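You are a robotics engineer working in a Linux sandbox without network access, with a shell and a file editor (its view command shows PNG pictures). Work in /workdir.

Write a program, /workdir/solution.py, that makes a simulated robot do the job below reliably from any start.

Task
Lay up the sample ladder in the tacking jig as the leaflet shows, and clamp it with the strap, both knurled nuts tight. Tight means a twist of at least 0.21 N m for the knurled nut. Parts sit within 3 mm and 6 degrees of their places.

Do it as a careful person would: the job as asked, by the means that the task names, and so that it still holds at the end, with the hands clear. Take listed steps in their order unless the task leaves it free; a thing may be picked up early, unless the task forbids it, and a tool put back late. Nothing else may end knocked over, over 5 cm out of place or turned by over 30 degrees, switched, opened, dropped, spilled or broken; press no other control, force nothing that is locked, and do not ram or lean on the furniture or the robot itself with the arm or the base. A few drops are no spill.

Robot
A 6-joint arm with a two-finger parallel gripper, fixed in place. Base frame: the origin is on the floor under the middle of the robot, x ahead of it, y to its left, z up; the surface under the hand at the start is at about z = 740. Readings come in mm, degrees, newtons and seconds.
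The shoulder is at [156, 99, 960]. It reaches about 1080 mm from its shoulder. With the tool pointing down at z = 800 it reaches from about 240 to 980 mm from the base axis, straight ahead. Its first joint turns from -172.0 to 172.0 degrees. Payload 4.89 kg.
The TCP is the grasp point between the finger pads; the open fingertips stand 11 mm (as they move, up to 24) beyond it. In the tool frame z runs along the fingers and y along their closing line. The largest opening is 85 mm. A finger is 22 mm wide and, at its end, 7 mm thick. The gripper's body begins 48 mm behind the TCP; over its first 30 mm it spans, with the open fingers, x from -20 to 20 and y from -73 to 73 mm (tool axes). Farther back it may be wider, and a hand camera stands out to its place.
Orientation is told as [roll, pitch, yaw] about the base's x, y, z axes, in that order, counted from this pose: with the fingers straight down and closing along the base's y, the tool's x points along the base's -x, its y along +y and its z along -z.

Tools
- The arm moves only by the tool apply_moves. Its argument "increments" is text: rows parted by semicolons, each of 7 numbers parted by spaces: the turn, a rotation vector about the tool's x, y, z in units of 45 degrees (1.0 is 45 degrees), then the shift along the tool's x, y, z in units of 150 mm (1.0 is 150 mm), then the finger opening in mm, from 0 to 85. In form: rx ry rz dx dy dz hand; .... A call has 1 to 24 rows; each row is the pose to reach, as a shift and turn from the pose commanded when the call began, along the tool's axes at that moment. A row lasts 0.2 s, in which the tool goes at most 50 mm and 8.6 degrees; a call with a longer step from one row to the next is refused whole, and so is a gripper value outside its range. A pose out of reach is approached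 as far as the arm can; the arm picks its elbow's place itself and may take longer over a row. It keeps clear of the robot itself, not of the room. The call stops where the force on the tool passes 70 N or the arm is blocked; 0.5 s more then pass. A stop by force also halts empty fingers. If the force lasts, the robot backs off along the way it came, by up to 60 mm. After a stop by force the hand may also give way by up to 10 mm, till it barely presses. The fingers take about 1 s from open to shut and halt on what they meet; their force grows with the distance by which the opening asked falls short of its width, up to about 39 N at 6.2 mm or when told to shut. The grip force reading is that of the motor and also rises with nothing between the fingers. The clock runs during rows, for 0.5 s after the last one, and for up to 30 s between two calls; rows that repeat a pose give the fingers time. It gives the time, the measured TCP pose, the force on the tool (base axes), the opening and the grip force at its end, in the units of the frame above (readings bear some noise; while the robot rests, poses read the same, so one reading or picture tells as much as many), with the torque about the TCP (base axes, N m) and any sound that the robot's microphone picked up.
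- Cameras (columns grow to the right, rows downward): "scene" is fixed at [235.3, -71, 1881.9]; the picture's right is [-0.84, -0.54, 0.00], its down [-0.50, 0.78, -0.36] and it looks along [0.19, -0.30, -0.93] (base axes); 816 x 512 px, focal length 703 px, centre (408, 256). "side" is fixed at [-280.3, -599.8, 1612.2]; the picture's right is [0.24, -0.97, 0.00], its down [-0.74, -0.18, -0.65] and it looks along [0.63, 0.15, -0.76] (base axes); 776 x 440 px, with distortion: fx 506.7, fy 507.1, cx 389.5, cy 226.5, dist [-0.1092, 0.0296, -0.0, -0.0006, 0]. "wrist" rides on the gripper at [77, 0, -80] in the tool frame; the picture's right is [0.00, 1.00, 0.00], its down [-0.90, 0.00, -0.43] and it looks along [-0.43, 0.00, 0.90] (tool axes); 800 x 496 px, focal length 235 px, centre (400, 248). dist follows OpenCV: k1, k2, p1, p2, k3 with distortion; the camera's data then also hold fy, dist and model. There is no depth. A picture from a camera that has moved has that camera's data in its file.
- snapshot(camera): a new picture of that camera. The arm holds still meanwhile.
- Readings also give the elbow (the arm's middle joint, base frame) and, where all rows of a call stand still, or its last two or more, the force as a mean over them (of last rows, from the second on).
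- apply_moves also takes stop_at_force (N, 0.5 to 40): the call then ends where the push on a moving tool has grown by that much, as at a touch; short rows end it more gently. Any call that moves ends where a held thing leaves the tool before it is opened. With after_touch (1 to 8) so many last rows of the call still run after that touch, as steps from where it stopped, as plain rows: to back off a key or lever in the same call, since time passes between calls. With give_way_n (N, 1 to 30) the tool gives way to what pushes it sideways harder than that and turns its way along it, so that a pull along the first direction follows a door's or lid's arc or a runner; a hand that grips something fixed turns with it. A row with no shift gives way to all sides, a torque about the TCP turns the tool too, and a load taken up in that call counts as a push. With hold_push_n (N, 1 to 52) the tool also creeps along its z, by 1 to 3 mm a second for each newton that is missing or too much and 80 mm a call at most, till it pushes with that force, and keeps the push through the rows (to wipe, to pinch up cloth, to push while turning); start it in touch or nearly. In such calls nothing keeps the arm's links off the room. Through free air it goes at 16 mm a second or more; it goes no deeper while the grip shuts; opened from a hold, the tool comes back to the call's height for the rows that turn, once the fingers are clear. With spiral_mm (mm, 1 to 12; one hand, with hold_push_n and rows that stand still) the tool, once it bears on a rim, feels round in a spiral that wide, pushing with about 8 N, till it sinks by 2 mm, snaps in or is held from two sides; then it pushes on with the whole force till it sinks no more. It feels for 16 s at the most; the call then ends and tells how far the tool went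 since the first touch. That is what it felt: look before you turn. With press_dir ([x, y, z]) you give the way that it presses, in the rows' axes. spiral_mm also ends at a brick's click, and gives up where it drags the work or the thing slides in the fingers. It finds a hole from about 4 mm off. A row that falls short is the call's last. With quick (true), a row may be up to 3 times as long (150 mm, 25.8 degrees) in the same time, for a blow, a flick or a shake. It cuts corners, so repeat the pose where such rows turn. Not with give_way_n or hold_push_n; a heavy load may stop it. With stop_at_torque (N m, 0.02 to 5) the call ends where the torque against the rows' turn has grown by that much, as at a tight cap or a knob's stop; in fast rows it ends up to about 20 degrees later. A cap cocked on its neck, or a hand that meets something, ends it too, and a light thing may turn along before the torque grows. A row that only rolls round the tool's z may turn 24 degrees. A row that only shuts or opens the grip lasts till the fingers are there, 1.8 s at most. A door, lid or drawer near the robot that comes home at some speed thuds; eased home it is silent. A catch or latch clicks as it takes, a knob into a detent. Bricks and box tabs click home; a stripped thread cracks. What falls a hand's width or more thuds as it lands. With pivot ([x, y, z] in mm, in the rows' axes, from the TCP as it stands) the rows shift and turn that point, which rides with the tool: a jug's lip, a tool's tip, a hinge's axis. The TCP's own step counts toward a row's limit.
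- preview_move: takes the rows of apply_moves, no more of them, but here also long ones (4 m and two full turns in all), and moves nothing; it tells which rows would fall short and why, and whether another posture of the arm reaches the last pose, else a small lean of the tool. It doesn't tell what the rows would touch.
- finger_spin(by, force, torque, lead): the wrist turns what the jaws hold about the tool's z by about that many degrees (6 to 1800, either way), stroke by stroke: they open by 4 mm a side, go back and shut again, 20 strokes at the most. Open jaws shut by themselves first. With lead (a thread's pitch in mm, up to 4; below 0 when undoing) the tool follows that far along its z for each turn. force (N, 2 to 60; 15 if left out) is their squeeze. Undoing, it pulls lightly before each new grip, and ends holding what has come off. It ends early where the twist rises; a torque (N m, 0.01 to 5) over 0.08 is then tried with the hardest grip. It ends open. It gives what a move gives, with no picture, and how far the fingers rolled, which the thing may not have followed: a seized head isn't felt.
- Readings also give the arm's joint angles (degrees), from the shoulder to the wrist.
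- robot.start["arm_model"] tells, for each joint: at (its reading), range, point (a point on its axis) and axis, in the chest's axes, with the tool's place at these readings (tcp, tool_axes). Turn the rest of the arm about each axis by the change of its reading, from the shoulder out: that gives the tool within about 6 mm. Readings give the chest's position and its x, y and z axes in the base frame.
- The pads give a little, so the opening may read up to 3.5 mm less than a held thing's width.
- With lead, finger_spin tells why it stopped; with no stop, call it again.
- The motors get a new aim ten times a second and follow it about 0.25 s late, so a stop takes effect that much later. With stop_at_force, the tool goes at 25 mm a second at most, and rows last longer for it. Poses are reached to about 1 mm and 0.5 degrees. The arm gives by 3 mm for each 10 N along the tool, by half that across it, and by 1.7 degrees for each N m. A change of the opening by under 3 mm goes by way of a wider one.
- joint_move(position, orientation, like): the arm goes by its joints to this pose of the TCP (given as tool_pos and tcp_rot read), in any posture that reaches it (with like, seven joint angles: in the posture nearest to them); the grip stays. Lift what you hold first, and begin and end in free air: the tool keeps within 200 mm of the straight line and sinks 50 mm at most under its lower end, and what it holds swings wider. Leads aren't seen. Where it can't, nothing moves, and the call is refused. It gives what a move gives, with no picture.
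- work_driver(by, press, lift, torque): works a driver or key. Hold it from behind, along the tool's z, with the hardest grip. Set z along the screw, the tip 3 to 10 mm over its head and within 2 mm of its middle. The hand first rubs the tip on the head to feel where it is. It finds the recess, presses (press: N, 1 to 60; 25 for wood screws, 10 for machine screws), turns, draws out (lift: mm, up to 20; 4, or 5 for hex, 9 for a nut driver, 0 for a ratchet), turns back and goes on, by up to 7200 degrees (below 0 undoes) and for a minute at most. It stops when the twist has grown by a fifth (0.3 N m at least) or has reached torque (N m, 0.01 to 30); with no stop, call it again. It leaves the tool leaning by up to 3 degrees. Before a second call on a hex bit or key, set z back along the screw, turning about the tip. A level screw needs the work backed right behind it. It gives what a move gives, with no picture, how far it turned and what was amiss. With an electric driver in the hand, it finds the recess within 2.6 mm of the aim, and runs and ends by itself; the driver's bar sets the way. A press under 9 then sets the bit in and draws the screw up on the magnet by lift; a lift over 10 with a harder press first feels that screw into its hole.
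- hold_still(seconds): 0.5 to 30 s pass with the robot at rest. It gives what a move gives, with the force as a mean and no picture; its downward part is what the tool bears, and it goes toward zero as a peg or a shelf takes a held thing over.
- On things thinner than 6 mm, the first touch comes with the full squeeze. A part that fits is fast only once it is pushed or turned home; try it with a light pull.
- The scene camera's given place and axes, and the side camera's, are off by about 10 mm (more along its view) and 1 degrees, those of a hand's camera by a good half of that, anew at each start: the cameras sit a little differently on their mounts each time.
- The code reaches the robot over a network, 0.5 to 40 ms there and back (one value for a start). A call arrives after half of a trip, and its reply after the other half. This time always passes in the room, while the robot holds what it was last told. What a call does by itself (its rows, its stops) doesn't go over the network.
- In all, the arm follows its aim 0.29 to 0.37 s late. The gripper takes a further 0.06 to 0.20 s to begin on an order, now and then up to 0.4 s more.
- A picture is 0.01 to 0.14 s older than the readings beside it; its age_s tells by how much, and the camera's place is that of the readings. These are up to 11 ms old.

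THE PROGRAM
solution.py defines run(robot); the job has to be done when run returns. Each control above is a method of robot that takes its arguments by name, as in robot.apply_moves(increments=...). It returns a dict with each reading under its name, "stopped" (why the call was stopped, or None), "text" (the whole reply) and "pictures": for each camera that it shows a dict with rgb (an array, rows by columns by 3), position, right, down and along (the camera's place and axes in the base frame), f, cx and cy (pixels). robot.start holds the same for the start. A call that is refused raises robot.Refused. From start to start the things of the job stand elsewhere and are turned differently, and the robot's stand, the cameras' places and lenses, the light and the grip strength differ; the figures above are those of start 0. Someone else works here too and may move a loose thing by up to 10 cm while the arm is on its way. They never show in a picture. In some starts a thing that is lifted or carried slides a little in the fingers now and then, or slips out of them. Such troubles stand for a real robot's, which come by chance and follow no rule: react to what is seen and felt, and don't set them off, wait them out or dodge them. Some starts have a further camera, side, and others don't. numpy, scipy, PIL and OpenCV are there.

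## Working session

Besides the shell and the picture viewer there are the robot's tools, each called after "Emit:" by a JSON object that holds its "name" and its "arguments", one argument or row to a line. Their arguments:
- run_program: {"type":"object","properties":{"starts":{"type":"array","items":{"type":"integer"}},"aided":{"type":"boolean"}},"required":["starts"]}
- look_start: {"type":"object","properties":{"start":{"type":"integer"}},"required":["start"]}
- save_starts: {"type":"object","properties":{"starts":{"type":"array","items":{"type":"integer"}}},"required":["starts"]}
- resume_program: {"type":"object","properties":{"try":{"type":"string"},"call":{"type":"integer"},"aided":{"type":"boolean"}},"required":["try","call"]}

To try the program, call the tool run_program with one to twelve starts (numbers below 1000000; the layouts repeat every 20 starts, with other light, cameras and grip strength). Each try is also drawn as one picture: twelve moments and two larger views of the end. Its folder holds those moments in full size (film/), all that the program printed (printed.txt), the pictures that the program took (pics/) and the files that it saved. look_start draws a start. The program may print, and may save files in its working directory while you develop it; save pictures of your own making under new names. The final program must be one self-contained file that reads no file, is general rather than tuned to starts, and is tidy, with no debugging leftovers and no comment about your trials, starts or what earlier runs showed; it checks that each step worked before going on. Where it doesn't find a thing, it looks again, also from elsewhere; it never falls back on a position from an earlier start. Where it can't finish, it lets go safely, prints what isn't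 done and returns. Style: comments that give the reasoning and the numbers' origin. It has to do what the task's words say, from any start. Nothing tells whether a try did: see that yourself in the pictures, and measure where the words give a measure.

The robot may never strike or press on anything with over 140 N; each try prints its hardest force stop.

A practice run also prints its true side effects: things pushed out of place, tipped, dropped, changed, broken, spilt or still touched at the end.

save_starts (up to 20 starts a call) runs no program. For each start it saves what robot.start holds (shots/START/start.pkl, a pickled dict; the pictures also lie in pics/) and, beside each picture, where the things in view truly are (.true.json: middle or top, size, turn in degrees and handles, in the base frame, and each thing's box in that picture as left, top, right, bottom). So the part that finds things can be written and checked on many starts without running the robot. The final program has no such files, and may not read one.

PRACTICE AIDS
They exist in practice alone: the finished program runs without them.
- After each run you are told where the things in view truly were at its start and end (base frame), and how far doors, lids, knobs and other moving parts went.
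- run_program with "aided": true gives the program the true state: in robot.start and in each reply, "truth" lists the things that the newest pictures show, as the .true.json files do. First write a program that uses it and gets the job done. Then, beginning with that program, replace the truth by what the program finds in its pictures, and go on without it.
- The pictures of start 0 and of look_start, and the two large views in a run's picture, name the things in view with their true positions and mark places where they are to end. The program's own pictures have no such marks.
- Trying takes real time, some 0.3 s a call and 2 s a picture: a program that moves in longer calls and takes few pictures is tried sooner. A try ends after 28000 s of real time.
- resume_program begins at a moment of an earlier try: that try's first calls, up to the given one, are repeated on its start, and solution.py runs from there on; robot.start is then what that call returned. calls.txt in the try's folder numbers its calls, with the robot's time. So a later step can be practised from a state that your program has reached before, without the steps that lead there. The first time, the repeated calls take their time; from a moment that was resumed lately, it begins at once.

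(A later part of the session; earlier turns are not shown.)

```bash
cd /workdir && wc -l src/*.py && cat src/a_base.py src/b_model.py src/c_arm.py
```

```text
  112 src/a_base.py
  217 src/b_model.py
  192 src/c_arm.py
  197 src/d_view.py
   35 src/dev_wrap.py
  326 src/e_see.py
  251 src/f_plan.py
  524 src/g_job.py
 1854 total
import collections
import contextlib
import functools
import itertools

import cv2
import numpy as np
from scipy import ndimage
from scipy.optimize import least_squares
from scipy.sparse.csgraph import dijkstra
from scipy.spatial import ConvexHull
from scipy.spatial.transform import Rotation

X, Y, Z = np.eye(3)


class Setback(Exception):
    """A step did not work out; the part in hand is looked at afresh."""


class GiveUp(Exception):
    """The job cannot be finished."""


# ------------------------------------------------------------------ geometry

def unit(v):
    v = np.asarray(v, float)
    return v / np.maximum(np.linalg.norm(v, axis=-1, keepdims=True), 1e-9)


def length(v):
    return np.linalg.norm(v, axis=-1)


def turn(vector):
    """Rotation matrix of a rotation vector in degrees."""
    return cv2.Rodrigues(np.radians(np.asarray(vector, float)))[0]


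def turn_vector(R):
    return Rotation.from_matrix(R).as_rotvec(degrees=True)


def angle(a, b):
    return np.degrees(np.arccos(np.clip(unit(a) @ unit(b), -1, 1)))


def heading(v):
    return np.degrees(np.arctan2(v[1], v[0]))


def wrap(degrees):
    return (degrees + 180) % 360 - 180


class Pose:
    """A rigid motion: axes R (columns) and origin p."""

    def __init__(self, p=(0, 0, 0), R=np.eye(3)):
        self.p, self.R = np.array(p, float), np.array(R, float)

    def __mul__(self, other):
        return Pose(self(other.p), self.R @ other.R)

    def __call__(self, points):
        return np.asarray(points, float) @ self.R.T + self.p

    def local(self, points):
        return (np.asarray(points, float) - self.p) @ self.R

    def inverse(self):
        return Pose(-self.p @ self.R, self.R.T)

    def shifted(self, by):
        return Pose(self.p + by, self.R)

    def at_height(self, z):
        return Pose([*self.p[:2], z], self.R)

    def varied(self, six):
        """Shifted and turned by six numbers (mm, degrees) in its own axes."""
        return self * Pose(six[:3], turn(six[3:]))


def flat(x, y, z, yaw=0):
    return Pose([x, y, z], turn(Z * yaw))


def axes_from(z, y):
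    """Axes with the given z, and with y as near to the given one as can be."""
    z = unit(z)
    x = unit(np.cross(y, z))
    return np.column_stack([x, np.cross(z, x), z])


DOWN = np.diag([-1.0, 1, -1])


def hand(x, y, z, yaw, lean=0):
    """Tool pose, fingers down, the camera facing yaw; lean swings the fingers that way."""
    return Pose([x, y, z], turn(Z * yaw) @ turn(-Y * lean) @ DOWN)



def lean_of(tool):
    """The rotation vector by which a tool's fingers are swung from straight down."""
    return unit(np.cross(-Z, tool.R[:, 2])) * angle(-Z, tool.R[:, 2])


def yaw_of(tool):
    return heading(turn(-lean_of(tool)) @ -tool.R[:, 0])


def circle(radius, z, count=16):
    around = np.arange(count) * 2 * np.pi / count
    return np.column_stack([radius * np.cos(around), radius * np.sin(around), np.full(count, z)])


def drum(radius, low, high, count=16):
    return np.vstack([circle(radius, low, count), circle(radius, high, count)])


def corners(xs, ys, zs):
    return np.array(list(itertools.product(xs, ys, zs)), float)


def skin(pieces, pitch):
    """Points about pitch mm apart all over the pieces' edges and faces."""
    found = []
    for piece in pieces:
        for triangle in piece[ConvexHull(piece, qhull_options="QJ").simplices]:
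            n = int(length(triangle - np.roll(triangle, 1, 0)).max() / pitch) + 1
            shares = np.array([(i, j, n - i - j) for i in range(n + 1) for j in range(n + 1 - i)]) / n
            found.append(shares @ triangle)
    points = np.vstack(pieces + found)
    return points[np.unique(np.round(points / pitch), axis=0, return_index=True)[1]]


# ------------------------------------------------- the workplace and its parts
#
# All sizes are in mm and were measured in calibrated pictures. Solids are lists
# of convex pieces, each given by its corners. The work frame lies on the bench
# top under the middle of the jig's plate, x to the right and y away from the
# robot; where that is, and where the loose parts are, is found anew each time.

def on_arc(radius, degrees, z):
    """A frame on the ladder's arc, whose centre lies 986 mm in front of the jig's."""
    return flat(0, -986, z, -degrees) * Pose([0, radius, 0])


SHORT_ANGLES, LONG_ANGLES = (-6.25, -3.75, -1.25, 1.25, 3.75, 6.25), (-8.75, 8.75)
BUSHES = [on_arc(r, side * a, 23.5).p for side in (-1, 1) for r, a in ((950, 10.88), (1050, 10.82))]
SCREWS = corners((-212, 212), (-97, 97), [15])
STUDS = corners((-195, 195), [0], [0])
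STUD_TOP = 67
RINGS = [(p, (5, 9)) for p in BUSHES] + [(p, (2, 5)) for p in SCREWS]

BENCH_X, BENCH_Y = (-597, 597), (-212, 485)
PLATE = corners((-225, 225), (-110, 110), (0, 12))
RACK = corners((295, 405), (-172, 76), (0, 6))
COMBS = [corners((x - 5, x + 5), (-172, 76), (0, 24)) for x in (300, 400)]
BOARD = corners((255, 445), (95, 185), (0, 8))
BATTENS = [corners((-430, -260), (y - 12, y + 12), (0, 18)) for y in (-65, 145)]
WOOD = [RACK, *COMBS, BOARD, *BATTENS]
FITTINGS = ([p + drum(9, -11.5, 0) for p in BUSHES] + [p + drum(5, -3, 0) for p in SCREWS]
            + [p + piece for p in STUDS for piece in (drum(8, 12, 40), drum(4, 40, STUD_TOP))]
            + [on_arc(r, a, 0)(corners((-5, 5), (-13, 13), (12, 36)))  # saddles
               for r in (950, 1050) for a in (-7.5, -2.5, 2.5, 7.5)]
            + [on_arc(1000 + side * out, a, 0)(corners((-8.5, 8.5), (-6.5, 6.5), (12, 46)))  # pockets
               for out, angles in ((73.5, SHORT_ANGLES), (88.5, LONG_ANGLES))
               for a in angles for side in (-1, 1)]
            + [drum(9, 8, 19) + [x, 164, 0] for x in (278, 326, 374, 422)]  # the board's sockets
            + [drum(4, 8, 23) + [x, 116, 0] for x in (278, 326)])  # and its pegs
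LETTERING = corners((-75, 75), (-103, -89), [12])
WALL = [corners((-900, 900), (500, 800), (0, 1500)),
        corners((640, 900), (300, 500), (0, 1500))]  # a fire extinguisher hangs there

ALONG_X = Pose(R=turn(Y * 90))  # lays a drum along x


class Kind:
    """A sort of part. Its longest way is x, and its origin lies in its middle.

    body: the pieces that show its colour; extra: further pieces.
    core, halo: points inside it, and points just beside it, for the search.
    axis: it is gripped across this way, as a round thing of the given width.
    """

    def __init__(self, name, colour, axis, width, body, core, halo, flips, extra=(), half=0, bend=0, is_round=True):
        self.name, self.colour, self.axis, self.width = name, colour, axis, width
        self.body, self.pieces = body, body + list(extra)
        self.core, self.halo = core, halo
        self.flips = [np.eye(3)] + [turn(180 * about) for about in flips]
        self.skin = skin(self.pieces, 4)
        self.half = half or np.vstack(body)[:, 0].max()
        self.is_long = self.half > 50 and axis is X
        self.bend, self.is_round = bend, is_round
        self.spins = is_round and not bend  # it looks the same however it is turned about its axis

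    def spine(self, along):
        return spine(along, self.bend)


def spine(along, bend):
    """The frame at a place along a bar of the given curvature, which bulges toward +y."""
    return flat(along, -along ** 2 * bend / 2, 0, -np.degrees(along * bend))


def bar(name, colour, half, width, bend=0, ribs=0):
    ring = ALONG_X(circle(width / 2 - ribs, 0))  # fine ribs add to the grip, but not to the outline
    rings = [spine(s, bend)(ring) for s in np.linspace(-half, half, int(half / 12) + 1)]
    core = np.array([spine(s, bend).p for s in np.linspace(3 - half, half - 3, 41)])
    halo = np.vstack([spine(side * (half + s), bend).p for side in (-1, 1) for s in range(3, 9)]
                     + [core[::2] + side * Y * (width / 2 + 4) for side in (-1, 1)])
    return Kind(name, colour, X, width, [np.vstack(pair) for pair in zip(rings, rings[1:])], core, halo, [Y],
                half=half, bend=bend)


def disc(name, colour, width, height, flips, extra=()):
    return Kind(name, colour, Z, width, [drum(width / 2, -height / 2, height / 2, 32)],
                drum(width / 2 - 3, -height / 4, height / 4, 12), circle(width / 2 + 4, 0), flips, extra)


# A pin is a red body with a steel tip toward -x.
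PIN = Kind("stop pin", "red", X, 16, [ALONG_X(drum(7.8, -17.8, 17.8, 24))], ALONG_X(drum(5, -15, 15, 8)),
           np.vstack([ALONG_X(drum(12, -9, 9, 8)), corners((-22, 22), (-3, 3), [0])]), [],
           extra=[ALONG_X(drum(5, -28.7, -18))])
THICK = bar("thick curved bar", "steel", 187.7, 14, 1 / 1042)
THIN = bar("thin curved bar", "steel", 169.9, 12, 1 / 942)
SHORT = bar("short cross bar", "steel", 75, 8, ribs=0.6)
LONG = bar("long end bar", "steel or yellow", 90, 8, ribs=0.6)
# The strap's sides mirror the bench, so only its upper face counts as its body.
STRAP = Kind("strap", "bright steel", X, 24,
             [corners((x, x + 30), (-12, 12), [5]) for x in range(-210, 210, 30)],
             corners(np.linspace(-206, 206, 21), (-8, 8), [0]),
             np.vstack([corners(np.linspace(-200, 200, 15), (-17, 17), [0]),
                        corners((-215, 215), (-8, -4, 0, 4, 8), [0])]), [Z], is_round=False,
             extra=[corners((x, x + 30), (-12, 12), (-5, 5)) for x in range(-210, 210, 30)])
WASHER = disc("washer", "dark steel", 23, 4, [X])
NUT = disc("knurled nut", "yellow", 28, 11.5, [], extra=[drum(9, -10, -5)])  # it stands on a collar
LEAFLET = Kind("leaflet", "paper", Z, 0,
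               [np.array([(x, y, z) for x in (-217, 217) for y, z in ((0, 0), (185, 0), (145, 272))])],
               corners(np.linspace(-210, 210, 15), (6, 20, 50), [0]),
               np.vstack([corners(np.linspace(-210, 210, 15), (-6, -20), [0]),
                          corners((-240, -225, 225, 240), (4, 10, 16), [0])]), [])
LEAFLET_STEPS = [corners((-219, 219), (y - 1, 188), (0, (y + 3) * 272 / 145)) for y in range(0, 145, 3)]

# The places in the leaflet's order. Within a step they go from left to right, so
# that the cross bars, which come from the right, don't pass over laid ones.
PLACES = ([(PIN, Pose(p + 18 * Z, turn(-Y * 90))) for p in BUSHES]
          + [(THICK, on_arc(1050, 0, 31)), (THIN, on_arc(950, 0, 32))]
          + [(kind, on_arc(1000, a, 42) * flat(0, 0, 0, 90))
             for kind, angles in ((SHORT, SHORT_ANGLES), (LONG, LONG_ANGLES)) for a in angles]
          + [(STRAP, flat(0, 0, 51))]
          + [(kind, Pose(p + z * Z)) for kind, z in ((WASHER, 58), (NUT, 70)) for p in STUDS])


class Part:
    def __init__(self, kind, pose):
        self.kind, self.pose = kind, pose
        self.failures, self.snags = 0, []  # snags: tool poses at which it could not be taken

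    @property
    def pieces(self):
        return [self.pose(piece) for piece in self.kind.pieces]

    def offset(self, pose):
        """How far, at most, the part's points are from where they would be at that pose."""
        kind = self.kind
        marks = np.outer([-1, 1], Z) * kind.half if kind.axis is Z else kind.core * [1, kind in (THICK, THIN), 0]
        return min(length(self.pose(marks @ flip.T) - pose(marks)).max() for flip in kind.flips)

    def is_end(self, points):
        ends = [self.pose * self.kind.spine(side * self.kind.half) for side in (-1, 1)]
        return np.minimum(*(abs(end.local(points)[:, 0]) for end in ends)) < 0.3

    def overlaps(self, other):
        apart = length(self.pose(self.kind.core)[:, None] - other.pose(other.kind.core)).min(1)
        return np.mean(apart < 0.45 * (self.kind.width + other.kind.width)) > 0.4


def fingertip(opening):
    """How far the fingertips stand beyond the TCP: they swing on 57.5 mm links (11 to 24 mm)."""
    return np.sqrt(57.5 ** 2 - (opening / 2 - 5.6) ** 2) - 33.2


def hand_pieces(opening):
    """Convex pieces of the fingers and the palm, in the tool frame."""
    h, t = opening / 2, fingertip(opening)
    ky, kz = (np.interp(opening, [0, 40, 85], knuckle) for knuckle in ([55.5, 61.5, 62], [-64, -75, -88]))
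    sections = [(11, [(h, t), (h + 7, t), (h, t - 37.5), (h + 7, t - 37.5)]),
                (7, [(h, t - 5.5), (h + 11, t - 5.5), (h + 13, t - 14), (h + 13, t - 40), (h, t - 40)]),
                (13.5, [(h + 8, t - 37), (h + 29, t - 45), (h + 32, t - 52), (h + 8, t - 52)]),
                (19.5, [(h + 2, t - 40), (h + 12, t - 39), (h + 14, t - 46), (20, -78), (7, -78)]),
                (11, [(h + 19, t - 50), (h + 32, t - 50), (ky + 7, kz + 4), (ky - 7, kz - 7)])]
    pieces = [np.array([(x, side * y, z) for x in (-half, half) for y, z in section])
              for half, section in sections for side in (-1, 1)]
    return pieces + [np.vstack([corners((-30, 30), (-22, 22), [-57]), drum(40, -66, -90, 8)])]


class Relief:
    """The height of what stands on the bench, on a grid of 1 mm."""

    CORNER, SHAPE = np.array([-800, -400]), (1000, 1600)

    def __init__(self, pieces, ground=None):
        heights = ground.maps[0].copy() if ground else np.zeros(self.SHAPE, np.float32)
        for piece in pieces:
            at = np.clip(piece[:, :2] - self.CORNER, 0, self.SHAPE[::-1])
            (left, top), (right, bottom) = at.min(0).astype(int), at.max(0).astype(int) + 2
            window = heights[top:bottom, left:right]
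            if window.size:
                outline = cv2.convexHull(np.round((at - [left, top]) * 8).astype(np.int32))
                top_face = cv2.fillConvexPoly(np.zeros_like(window), outline, piece[:, 2].max(), shift=3)
                np.maximum(window, top_face, out=window)
        self.maps = {0: heights}

    def gaps(self, points, margin=0):
        """How high the points are over the things, with these made margin mm wider all round."""
        if margin not in self.maps:
            shape = cv2.MORPH_ELLIPSE if margin < 8 else cv2.MORPH_RECT
            brush = cv2.getStructuringElement(shape, (2 * abs(margin) + 1,) * 2)
            self.maps[margin] = (cv2.dilate if margin > 0 else cv2.erode)(self.maps[0], brush)
        col, row = (np.clip(points[..., i] - self.CORNER[i] + 0.5, 0, self.SHAPE[1 - i] - 1) for i in (0, 1))
        return points[..., 2] - self.maps[margin][row.astype(int), col.astype(int)]


FLOORS = Relief([PLATE, RACK, BOARD, *BATTENS])

# ----------------------------------------------------------------------- arm

class Arm:
    """Moves in the work frame and keeps track of the commanded pose."""

    ROLL_LIMIT = 170  # the last joint turns 175 degrees either way

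    def __init__(self, robot):
        self.robot, self.reply = robot, robot.start
        self.base = Pose()  # the robot's base, seen from the work frame
        self.opening = min(85, self.width)
        model = robot.start["arm_model"]
        point, axis = np.array(model["point"]), np.array(model["axis"])
        self.column = point[0] + robot.start["chest position"]
        self.links = [length(np.cross(point[b] - point[a], axis[1])) for a, b in ((1, 3), (3, 4))]
        self.side_step = (point[6] - point[0]) @ axis[1]
        self.wrist_step = abs((point[6] - point[5]) @ axis[5])
        self.tool_length = (model["tcp"] - point[5]) @ axis[6]
        self.forget_aim()

    @property
    def in_base(self):
        R = Rotation.from_euler("xyz", self.reply["tcp_rot"], degrees=True).as_matrix()
        return Pose(self.reply["tool_pos"], R @ DOWN)

    @property
    def pose(self):
        return self.base * self.in_base

    @property
    def width(self):
        return self.reply["grip_width"]

    def reframe(self, base):
        self.aim = base * self.base.inverse() * self.aim
        self.base = base

    def posture(self, pose):
        """The arm at this tool pose: (spare reach in mm, first joint, last joint, wrist points)."""
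        tool = self.base.inverse() * pose
        z = tool.R[:, 2]
        wrist = tool.p - self.tool_length * z - self.column
        swing = heading(wrist) - np.degrees(np.arcsin(min(1, self.side_step / length(wrist[:2]))))
        side = turn(Z * swing) @ Y
        link = unit(np.cross(z, side))
        forearm_end = wrist - self.wrist_step * link - self.side_step * side
        span = length(forearm_end)
        # Under 170 mm of span the hand comes close to the upper arm, and with the
        # tool within 25 degrees of the shoulder's axis the wrist is near a singularity.
        spare = min(sum(self.links) - span, span - 170, 65 - abs(angle(z, side) - 90))
        roll = np.degrees(np.arctan2(np.cross(tool.R[:, 0], link) @ z, -tool.R[:, 0] @ link))
        joints = self.column + [wrist, wrist - self.wrist_step * link, forearm_end]
        return spare, swing, roll, self.base(joints)

    def reaches(self, pose):
        spare, _, roll, _ = self.posture(pose)
        return spare > 8 and abs(roll) < self.ROLL_LIMIT

    def within_reach(self, pose):
        """The pose, drawn level toward the middle of the arm's range as far as needed."""
        out = (pose.p - self.base(self.column)) * [1, 1, 0]
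        step = unit(out) * (-10 if length(out) > 600 else 10)
        for _ in range(60):
            if self.posture(pose)[0] > 5:
                break
            pose = pose.shifted(step)
        return pose

    # Rows count from the commanded pose, which is not told, and the arm settles
    # some 0.4 mm and 0.2 degrees off it. A Kalman filter estimates it, so that
    # moves aim at their goal instead of chasing that scatter.
    SCATTER = np.diag([0.4] * 3 + [0.2] * 3) ** 2

    def forget_aim(self):
        self.aim, self.doubt = self.pose, self.SCATTER * 4

    def update_aim(self, aim):
        lever = np.eye(6)
        lever[:3, 3:] = np.radians(np.cross(np.eye(3), aim.p - self.aim.p)).T
        doubt = lever @ self.doubt @ lever.T + self.SCATTER * 0.05
        now = self.pose
        error = np.r_[now.p - aim.p, turn_vector(now.R @ aim.R.T)]
        weight = np.linalg.inv(doubt + self.SCATTER)
        if error @ weight @ error > 60:
            return self.forget_aim()
        step = doubt @ weight @ error
        self.aim = Pose(aim.p + step[:3], turn(step[3:]) @ aim.R)
        self.doubt = doubt - doubt @ weight @ doubt

    def call(self, control, **arguments):
        try:
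            self.reply = control(**arguments)
        except self.robot.Refused as refusal:
            raise Setback(refusal) from refusal
        return self.reply["stopped"]

    def send(self, poses, **options):
        """One call with a row for each pose. Returns why it stopped, or None."""
        rows = []
        for pose in poses:
            step = self.aim.inverse() * pose
            row = [*turn_vector(step.R) / 45, *step.p / 150, self.opening]
            rows.append(" ".join(f"{number:.6f}" for number in row))
        stopped = self.call(self.robot.apply_moves, increments=";".join(rows), **options)
        if stopped and "row's line" in stopped and angle(self.aim.R[:, 0], poses[-1].R[:, 0]) < 1:
            way = unit(poses[-1].p - self.aim.p)
            self.aim = poses[-1].shifted(way * (way @ (self.pose.p - poses[-1].p)))
        elif stopped or "hold_push_n" in options or "give_way_n" in options:
            self.forget_aim()
        else:
            self.update_aim(poses[-1])
        return stopped

    def line(self, start, goal, step, turn_step, distance=0):
        """Poses along a straight line; the turn goes the way that the last joint allows."""
        (_, swing0, roll0, _), (_, swing1, roll1, _) = self.posture(start), self.posture(goal)
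        leans, yaw0, yaw1 = (lean_of(start), lean_of(goal)), yaw_of(start), yaw_of(goal)
        allowed = (swing1 - swing0) - (roll1 - roll0)
        spin = allowed + wrap(yaw1 - yaw0 - allowed)
        count = max(length(goal.p - start.p) / step, distance / step,
                    (abs(spin) + length(leans[1] - leans[0])) / turn_step, 1)
        return [Pose(start.p + t * (goal.p - start.p),
                     turn(leans[0] + t * (leans[1] - leans[0])) @ turn(Z * (yaw0 + t * spin)) @ DOWN)
                for t in np.linspace(0, 1, int(np.ceil(count)) + 1)[1:]]

    def move(self, *goals, step=45, turn_step=8, **options):
        """Goes through the goals, step mm a row. Returns why it stopped, or None."""
        poses = [self.aim]
        for goal in goals:
            poses += self.line(poses[-1], goal, step, turn_step)
        for first in range(1, len(poses), 20):  # 20 rows stay under half a turn
            lead_in = self.line(self.aim, poses[first], 48, 8.4)[-4:]
            stopped = self.send(lead_in + poses[first + 1:first + 20], **options)
            if stopped:
                return stopped
            if length(self.pose.p - poses[first:first + 20][-1].p) > 15:
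                return "fell short"
        return None

    def go(self, *goals, **options):
        """A move through free air, which has to arrive."""
        stopped = self.move(*goals, **options)
        if stopped:
            raise Setback(stopped)

    def settle(self, goal, **options):
        """Goes to the goal and corrects what a long way has left over."""
        self.go(goal, **options)
        for _ in range(3):
            if length(self.aim.p - goal.p) < 0.4 and length(turn_vector(self.aim.R @ goal.R.T)) < 0.2:
                break
            self.go(goal)

    def touch(self, goal, force, step=3):
        """Moves slowly toward the goal; true if something was met on the way."""
        stopped = self.move(goal, step=step, stop_at_force=force)
        if stopped and "force" not in stopped:
            raise Setback(stopped)
        return bool(stopped)

    def press_down(self, force, spiral=None):
        """Pushes straight down, feeling round for a hole if a spiral's width is given."""
        options = {"spiral_mm": spiral} if spiral else {}
        way = [float(c) for c in -Z @ self.aim.R]
        self.send([self.aim] * (3 if spiral else 8), hold_push_n=force, press_dir=way, **options)

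    def fingers(self, opening):
        self.opening = float(np.clip(opening, 0, 85))
        aim, doubt = self.aim, self.doubt
        if not self.send([aim]):
            self.aim, self.doubt = aim, doubt  # what the fingers touch may deflect the arm

    def spin(self, **options):
        self.call(self.robot.finger_spin, **options)
        dbg('spun', options, self.reply.get('fingers rolled'), self.reply['stopped'], self.pose.p, self.width)
        self.opening = min(85, self.width)
        self.forget_aim()

    def withstands(self, torque):
        """Grips what is between the open fingers, and tries if it stands up to a clockwise twist."""
        def twist():
            self.call(self.robot.hold_still, seconds=1)
            return -self.in_base.R[:, 2] @ self.reply["moment"]

        opening, zero = self.opening, twist()
        self.fingers(0)
        stopped = self.send([self.aim * flat(0, 0, 0, 2 * row) for row in range(1, 25)],
                            stop_at_torque=float(max(0.06, torque - (twist() - zero))))
        dbg('twist', stopped, self.width)
        self.fingers(opening)
        return "torque" in (stopped or "")
```

```bash
cd /workdir && cat src/f_plan.py
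```

```text
# ------------------------------------------------------------------- planning

class Grasp:
    """hold: the tool's pose in the part's frame. A makeshift grasp only serves to move a part aside."""

    def __init__(self, hold, width, depth, cost, makeshift, family):
        self.hold, self.width, self.depth = hold, width, depth
        self.cost, self.makeshift, self.family = cost, makeshift, family


@functools.cache
def grasps(kind):
    """All the ways to hold a kind of part."""
    # Where the part's middle line meets the pad: to the side of its middle, behind its tip; the cost.
    # The deeper a part sits, the farther it can slide before it is lost.
    spots = [(0, 15.5, 0), (0, 8, 0.6), (0, 6, 0.9), (0, 4.5, 1.4), (0, 3, 2.4), (0, 2, 4)]
    corner_spots = [(side * x, back, cost) for side in (-1, 1) for x, back, cost in ((6.5, 4.5, 3), (8.5, 2.5, 6))]
    twists, slants = range(0, 360, 15), (0, -10, 10, -20, 20, -30, 30)
    # A weak grip lets a bar swing at 0.22 N m; these weigh 7.9, 4.5 and 3 N.
    farthest = {STRAP: 24, THICK: 42, THIN: 62}.get(kind, kind.half - 5)
    stations = [side * s for s in (0, 8, 16, 24, 40, 50, 60, 70, 85) for side in (-1, 1) if s <= farthest][1:]
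    if kind is PIN:
        spots, slants, stations = spots + corner_spots, (90, 75, 55, 45, 35, 20, 0, -20, -45, -90), (3, -5, 11)
    elif kind is NUT:
        spots, slants, stations = spots + corner_spots, (0, 20, 35, 55, 90, 125, 145, 180), (0,)
    elif kind is WASHER:
        spots = [(0, 6, 0), (0, 3.2, 0.4), (0, 1.2, 1), (-6, 1.2, 2), (6, 1.2, 2), (0, 0.4, 3)]
        slants, stations = (0, 15, 30, 60, 90), (0,)
    elif kind is STRAP:
        spots, twists = [(0, 15.5, 0), (0, 8, 0.5), (0, 3.5, 1), (0, 1, 2)], (0,)
    ways = []
    for twist, slant, station, side in itertools.product(twists, slants, stations, (0, 180)):
        R = turn(kind.axis * twist) @ turn(Y * slant) @ DOWN @ turn(Z * side)
        askew = kind is not PIN and (abs(slant) > 15 or abs(station) > 45 or not kind.spins and twist % 180 > 0)
        ways.append((kind.spine(station) * Pose(R=R), kind.width, abs(station - stations[0]) / 14, askew,
                     (slant, station, side, 0 if kind.spins else twist)))
        if kind is PIN and slant == 0 and station == -5:  # end to end, for a pin that lies along an edge
            ways.append((Pose(X * station, R @ turn(Z * 90)), 46.5, 3, True, (side,)))
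    return [Grasp(at * Pose([-x, 0, back - fingertip(width)]), width, back, cost + extra,
                  makeshift or kind is NUT and x != 0, (family, x, back))  # a nut is spun about the tool's axis
            for at, width, cost, makeshift, family in ways for x, back, extra in spots]


# The gripper's body with the wrist's flange, and the hand camera with its bracket.
HOUSING = skin([drum(46, -80, -200, 12), corners((40, 102), (-28, 28), (-68, -120))], 12)


@functools.cache
def finger_skin(width, gap):
    """Points of the space that the fingers' last 20 mm sweep as they close, and of the rest of the hand."""
    shut, apart = hand_pieces(width), hand_pieces(min(85, width + 2 * gap))
    ends, rest = skin([np.vstack(pair) for pair in zip(shut[:4], apart)], 2), skin(apart, 7)
    return ends[ends[:, 2] > fingertip(width) - 20], rest[rest[:, 2] < fingertip(width) - 16]


def to_edge(points):
    """How far the points are from the bench's open edges."""
    return np.minimum(BENCH_X[1] - abs(points[..., 0]), points[..., 1] - BENCH_Y[0])


class Plan:
    def __init__(self, grasp, opening, target, release, cost):
        self.grasp, self.opening, self.target, self.release, self.cost = grasp, opening, target, release, cost


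class Planner:
    """Chooses grasps and ways that keep the hand clear of what a scene holds."""

    # Room to spare at each side of the part, room round the pads, and the cost of making do with it.
    ROOMS = ((9, 5, 0), (6, 3, 0.4), (4, 2, 1.5), (2.5, 1, 4), (1.6, 0, 9))

    def __init__(self, arm, scene):
        self.arm, self.scene, self.relief = arm, scene, scene.relief
        self.rooms = {}

    @staticmethod
    def awkwardness(R):
        """Cost of tool axes: least with the fingers down and the camera on the robot's side."""
        lean = np.degrees(np.arccos(np.clip(-R[..., 2, 2], -1, 1)))
        return np.where(lean < 57, lean / 10 + 6 * abs(R[..., 2, 1]) + 0.3 * (1 + R[..., 1, 0]) ** 2, np.inf)

    @staticmethod
    def snags_at(part, p, R):
        """How often the part could not be taken with the tool about so."""
        return sum((length(p - snag.p) < 14) & (abs(R[..., 1] @ snag.R[:, 1]) > 0.9) & (R[..., 2] @ snag.R[:, 2] > 0.9)
                   for snag in part.snags)

    def body_gap(self, tool):
        wrist = self.relief.gaps(self.arm.posture(tool)[3], 66).min() - 70  # its housings are 120 mm across
        return min(wrist, self.relief.gaps(tool(HOUSING), 8).min() - 5)

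    def room(self, tool, width, rooms):
        """(opening, cost) for the fingers at this pose, or None if the hand has no room there."""
        if not all(self.arm.reaches(tool.shifted(Z * up)) for up in (0, 90)) or self.body_gap(tool) < 0:
            return None
        for gap, margin, cost in rooms:
            pads, rest = finger_skin(width, gap if width else 0)
            if self.relief.gaps(tool(pads), margin).min() > 0.6 and self.relief.gaps(tool(rest), 3).min() > 1.5:
                return width + 2 * gap, cost
        return None

    def room_to_take(self, pose, grasp):
        if (pose, grasp) not in self.rooms:
            # The hand comes straight down, so if it leans sideways, the lower finger needs more room to pass.
            tool = pose * grasp.hold
            passing = (grasp.depth + 5) * np.tan(np.arcsin(abs(tool.R[2, 1])))
            self.rooms[pose, grasp] = self.room(tool, grasp.width, [r for r in self.ROOMS if r[0] > passing + 1])
        return self.rooms[pose, grasp]

    def options(self, part, makeshift):
        """The grasps with what they cost before room is counted, the cheapest first."""
        choice = [grasp for grasp in grasps(part.kind) if makeshift or not grasp.makeshift]
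        p, R = part.pose([grasp.hold.p for grasp in choice]), part.pose.R @ [grasp.hold.R for grasp in choice]
        costs = self.awkwardness(R) + [grasp.cost for grasp in choice] + 12 * self.snags_at(part, p, R)
        return [(costs[i], choice[i]) for i in np.argsort(costs) if costs[i] < np.inf]

    def delivery(self, grasp, targets, let_go_early):
        """The best of the (pose, cost) targets for this grasp, as (cost, pose, opening)."""
        best = (np.inf, None, None)
        costs = self.awkwardness([pose.R for pose, _ in targets] @ grasp.hold.R) + [cost for _, cost in targets]
        for i in np.argsort(costs)[:30]:
            if costs[i] >= best[0]:
                break
            room = self.room((targets[i][0] * grasp.hold).shifted(Z * let_go_early), grasp.width, self.ROOMS[1:4])
            if room and costs[i] + room[1] - 0.4 < best[0]:
                best = (costs[i] + room[1] - 0.4, targets[i][0], room[0])
        return best

    def transfer(self, part, targets, makeshift=False):
        """The best plan to take the part to one of the (pose, cost) targets, or None."""
        kind, best, deliveries = part.kind, None, {}
        spins = [turn(kind.axis * degrees) for degrees in range(0, 360 if kind.spins else 1, 15)]
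        targets = [(pose * Pose(R=flip @ spin), cost) for pose, cost in targets for flip in kind.flips for spin in spins]
        least = min(cost for _, cost in targets)
        for cost, grasp in self.options(part, makeshift):
            limit = best.cost if best else np.inf
            if cost + least >= limit:
                break
            if makeshift and not self.room_to_take(part.pose, grasp):
                continue
            if grasp.family not in deliveries:
                # A washer that is on its stud may slide down the last 5 mm by itself.
                deliveries[grasp.family] = self.delivery(grasp, targets, 5 if kind is WASHER else 0)
            extra, target, release = deliveries[grasp.family]
            room = cost + extra < limit and self.room_to_take(part.pose, grasp)
            if room and cost + extra + room[1] < limit:
                best = Plan(grasp, room[0], target, release, cost + extra + room[1])
        return best

    def freeing_shifts(self, part):
        """The level shifts with a free way that bring a part to where it can be lifted, the best first."""
        points, upright, shifts = part.pose(part.kind.skin), {}, []
        for cost, grasp in self.options(Part(part.kind, part.pose), True):
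            tool = part.pose * grasp.hold
            if tool.R[2, 2] < -0.99 and tool(finger_skin(grasp.width, 4)[0])[:, 2].min() > points[:, 2].min() + 0.7:
                upright.setdefault((*np.round(tool.p[:2] / 15), yaw_of(tool) // 30), (tool, grasp.width, cost))
        for yaw in range(0, 360, 15):
            for distance in itertools.chain(range(4, 20, 2), range(20, 200, 10)):
                shift = turn(Z * (yaw + heading(part.pose.R[:, 0]))) @ X * distance
                if self.relief.gaps(points + shift, -1).min() < -1 or to_edge(points + shift).min() < 5:
                    break
                costs = [(room[1] + cost, room[1]) for tool, width, cost in upright.values()
                         if (room := self.room(tool.shifted(shift), width, self.ROOMS[2:]))]
                if costs:
                    shifts.append((min(costs)[0] + distance / 25, shift))
                    if min(costs)[1] < 2:
                        break
        return [shift for _, shift in sorted(shifts, key=lambda entry: entry[0])]

    def slide(self, part):
        """How to bring a part along the ground to where it can be lifted: (tool pose, opening, shift), or None."""
        kind, points = part.kind, part.pose(part.kind.skin)

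        def drags(shift):  # a bar is dragged by any spot that has room for the fingers
            for station in sorted(np.arange(10 - kind.half, kind.half - 9, 12), key=abs) * kind.is_long:
                at = part.pose * kind.spine(station)
                for side in (0, 180):
                    yield hand(*at.p + Z * (fingertip(kind.width) - 3), heading(at.R[:, 0]) + side), kind.width, shift

        def pushes(shift):  # the shut fingers are 7 mm thick at their tips and 13 farther up
            way = unit(shift)
            start = points[points @ way < (points @ way).min() + 1].mean(0) - 17 * way
            for offset, side in itertools.product((0, 5, -5, 9, -9, 11, -11), (90, -90)):
                spot = start + offset * np.cross(Z, way)
                yield hand(*spot[:2], points[:, 2].min() + fingertip(0) + 1.5, heading(way) + side), 0, shift + 14 * way

        shifts = self.freeing_shifts(part)
        for means, rooms, shift in itertools.product((drags, pushes), (self.ROOMS[1:2], self.ROOMS[3:4]), shifts[:30]):
            for tool, width, travel in means(shift):
                stops = np.linspace(0, 1, int(length(travel) / 8) + 2)
                if not self.snags_at(part, tool.p, tool.R) and all(
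                        self.room(tool.shifted(t * travel), width, rooms) for t in stops):
                    return tool, width and width + 2 * rooms[0][0], travel
        return None

    def resting_places(self, part, R):
        """Free, level places for the part with axes R (turned any way), as (pose, cost), the best first."""
        kind, places = part.kind, []
        spots = lattice((-540, 540), (-180, 420), 0, 12).reshape(-1, 3)
        outline = kind.skin[::len(kind.skin) // 80 + 1]
        for yaw in range(0, 360, 30 if kind.is_long else 45):
            turned = turn(Z * yaw) @ R
            points = spots[:, None] + outline @ turned.T * [1, 1, 0]
            height = -self.relief.gaps(points, 16 if kind.is_long else 30).min(1)
            bears = -FLOORS.gaps(spots[:, None] + kind.core @ turned.T * [1, 1, 0], -6) == height[:, None]
            good = np.all([bears[:, side * kind.core[:, 0] > 0.3 * kind.half].any(1) for side in (-1, 1)], 0)
            good &= (height == 0) | (height == 18) & (kind.half > 150)  # on the bench or across its battens
            inside = to_edge(points).min(1)
            good &= inside > 20
            costs = (length(spots[:, :2] - part.pose.p[:2]) / 100 + ramp(inside, 120, 20) * (5 if kind.spins else 1)
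                     + angle(turned @ kind.axis, part.pose.R @ kind.axis) / 90)
            places += [(Pose(spots[i] + Z * (height[i] - (kind.skin @ R[2]).min()), turned), costs[i])
                       for i in np.flatnonzero(good)]
        return sorted(places, key=lambda place: place[1])

    def route(self, start, goal, shy):
        """Corners of a way round the leaflet; if shy, also round the jig, the rack and the bench's edges."""
        nodes = np.vstack([start, goal, lattice((-560, 560), (-160, 400), 0, 80).reshape(-1, 3)]) * [1, 1, 0]
        legs = nodes[None] - nodes[:, None]
        points = nodes[:, None, None] + legs[:, :, None] * np.linspace(0, 1, 30)[:, None]
        price = 1 + 10.0 * (self.scene.ground.gaps(points, 66) < -90)
        if shy:
            price += 6 * (self.scene.ground.gaps(points, 30) < -20)
            price += 4 * ((abs(points[..., 0]) > 530) | (points[..., 1] < -130))
        before = dijkstra(price.mean(-1) * length(legs) + 25, indices=1, return_predecessors=True)[1]
        way = [0]
        while way[-1] != 1:
            way.append(before[way[-1]])
        return nodes[way]

    def safe_height(self, tool, load, clearance):
        """The lowest height of the tool that leaves clearance under the hand and its load."""
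        fingers = finger_skin(5 * round(self.arm.width / 5), 2)
        gap = self.relief.gaps(tool(np.vstack([fingers[0][::5], fingers[1], *load])), 12).min()
        return tool.p[2] - min(gap - clearance, self.body_gap(tool) - 5)

    def way(self, goal, step, clearance, load=(), shy=False):
        """Poses from the tool's place up, across at a safe height, and to over the goal."""
        start = self.arm.aim
        corners_of_way = self.route(start.p, goal.p, shy)
        run = np.r_[0, np.cumsum(length(np.diff(corners_of_way, axis=0)))]
        poses = [start] + self.arm.line(start, goal, step / 2, step / 11 if step > 40 else 3, run[-1])
        for pose, at in zip(poses[1:], np.linspace(0, run[-1], len(poses))[1:]):
            pose.p[:2] = [np.interp(at, run, c) for c in corners_of_way.T[:2]]
        heights = [self.safe_height(pose, load, clearance) for pose in poses]
        heights = ndimage.maximum_filter1d(heights, 5)
        heights = np.minimum(np.maximum.accumulate(heights), np.maximum.accumulate(heights[::-1])[::-1])
        poses = [pose.at_height(max(z, pose.p[2])) for pose, z in zip(poses, heights)]
        return [self.arm.within_reach(pose) for pose in poses[:-1:2] + poses[-1:]]
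```

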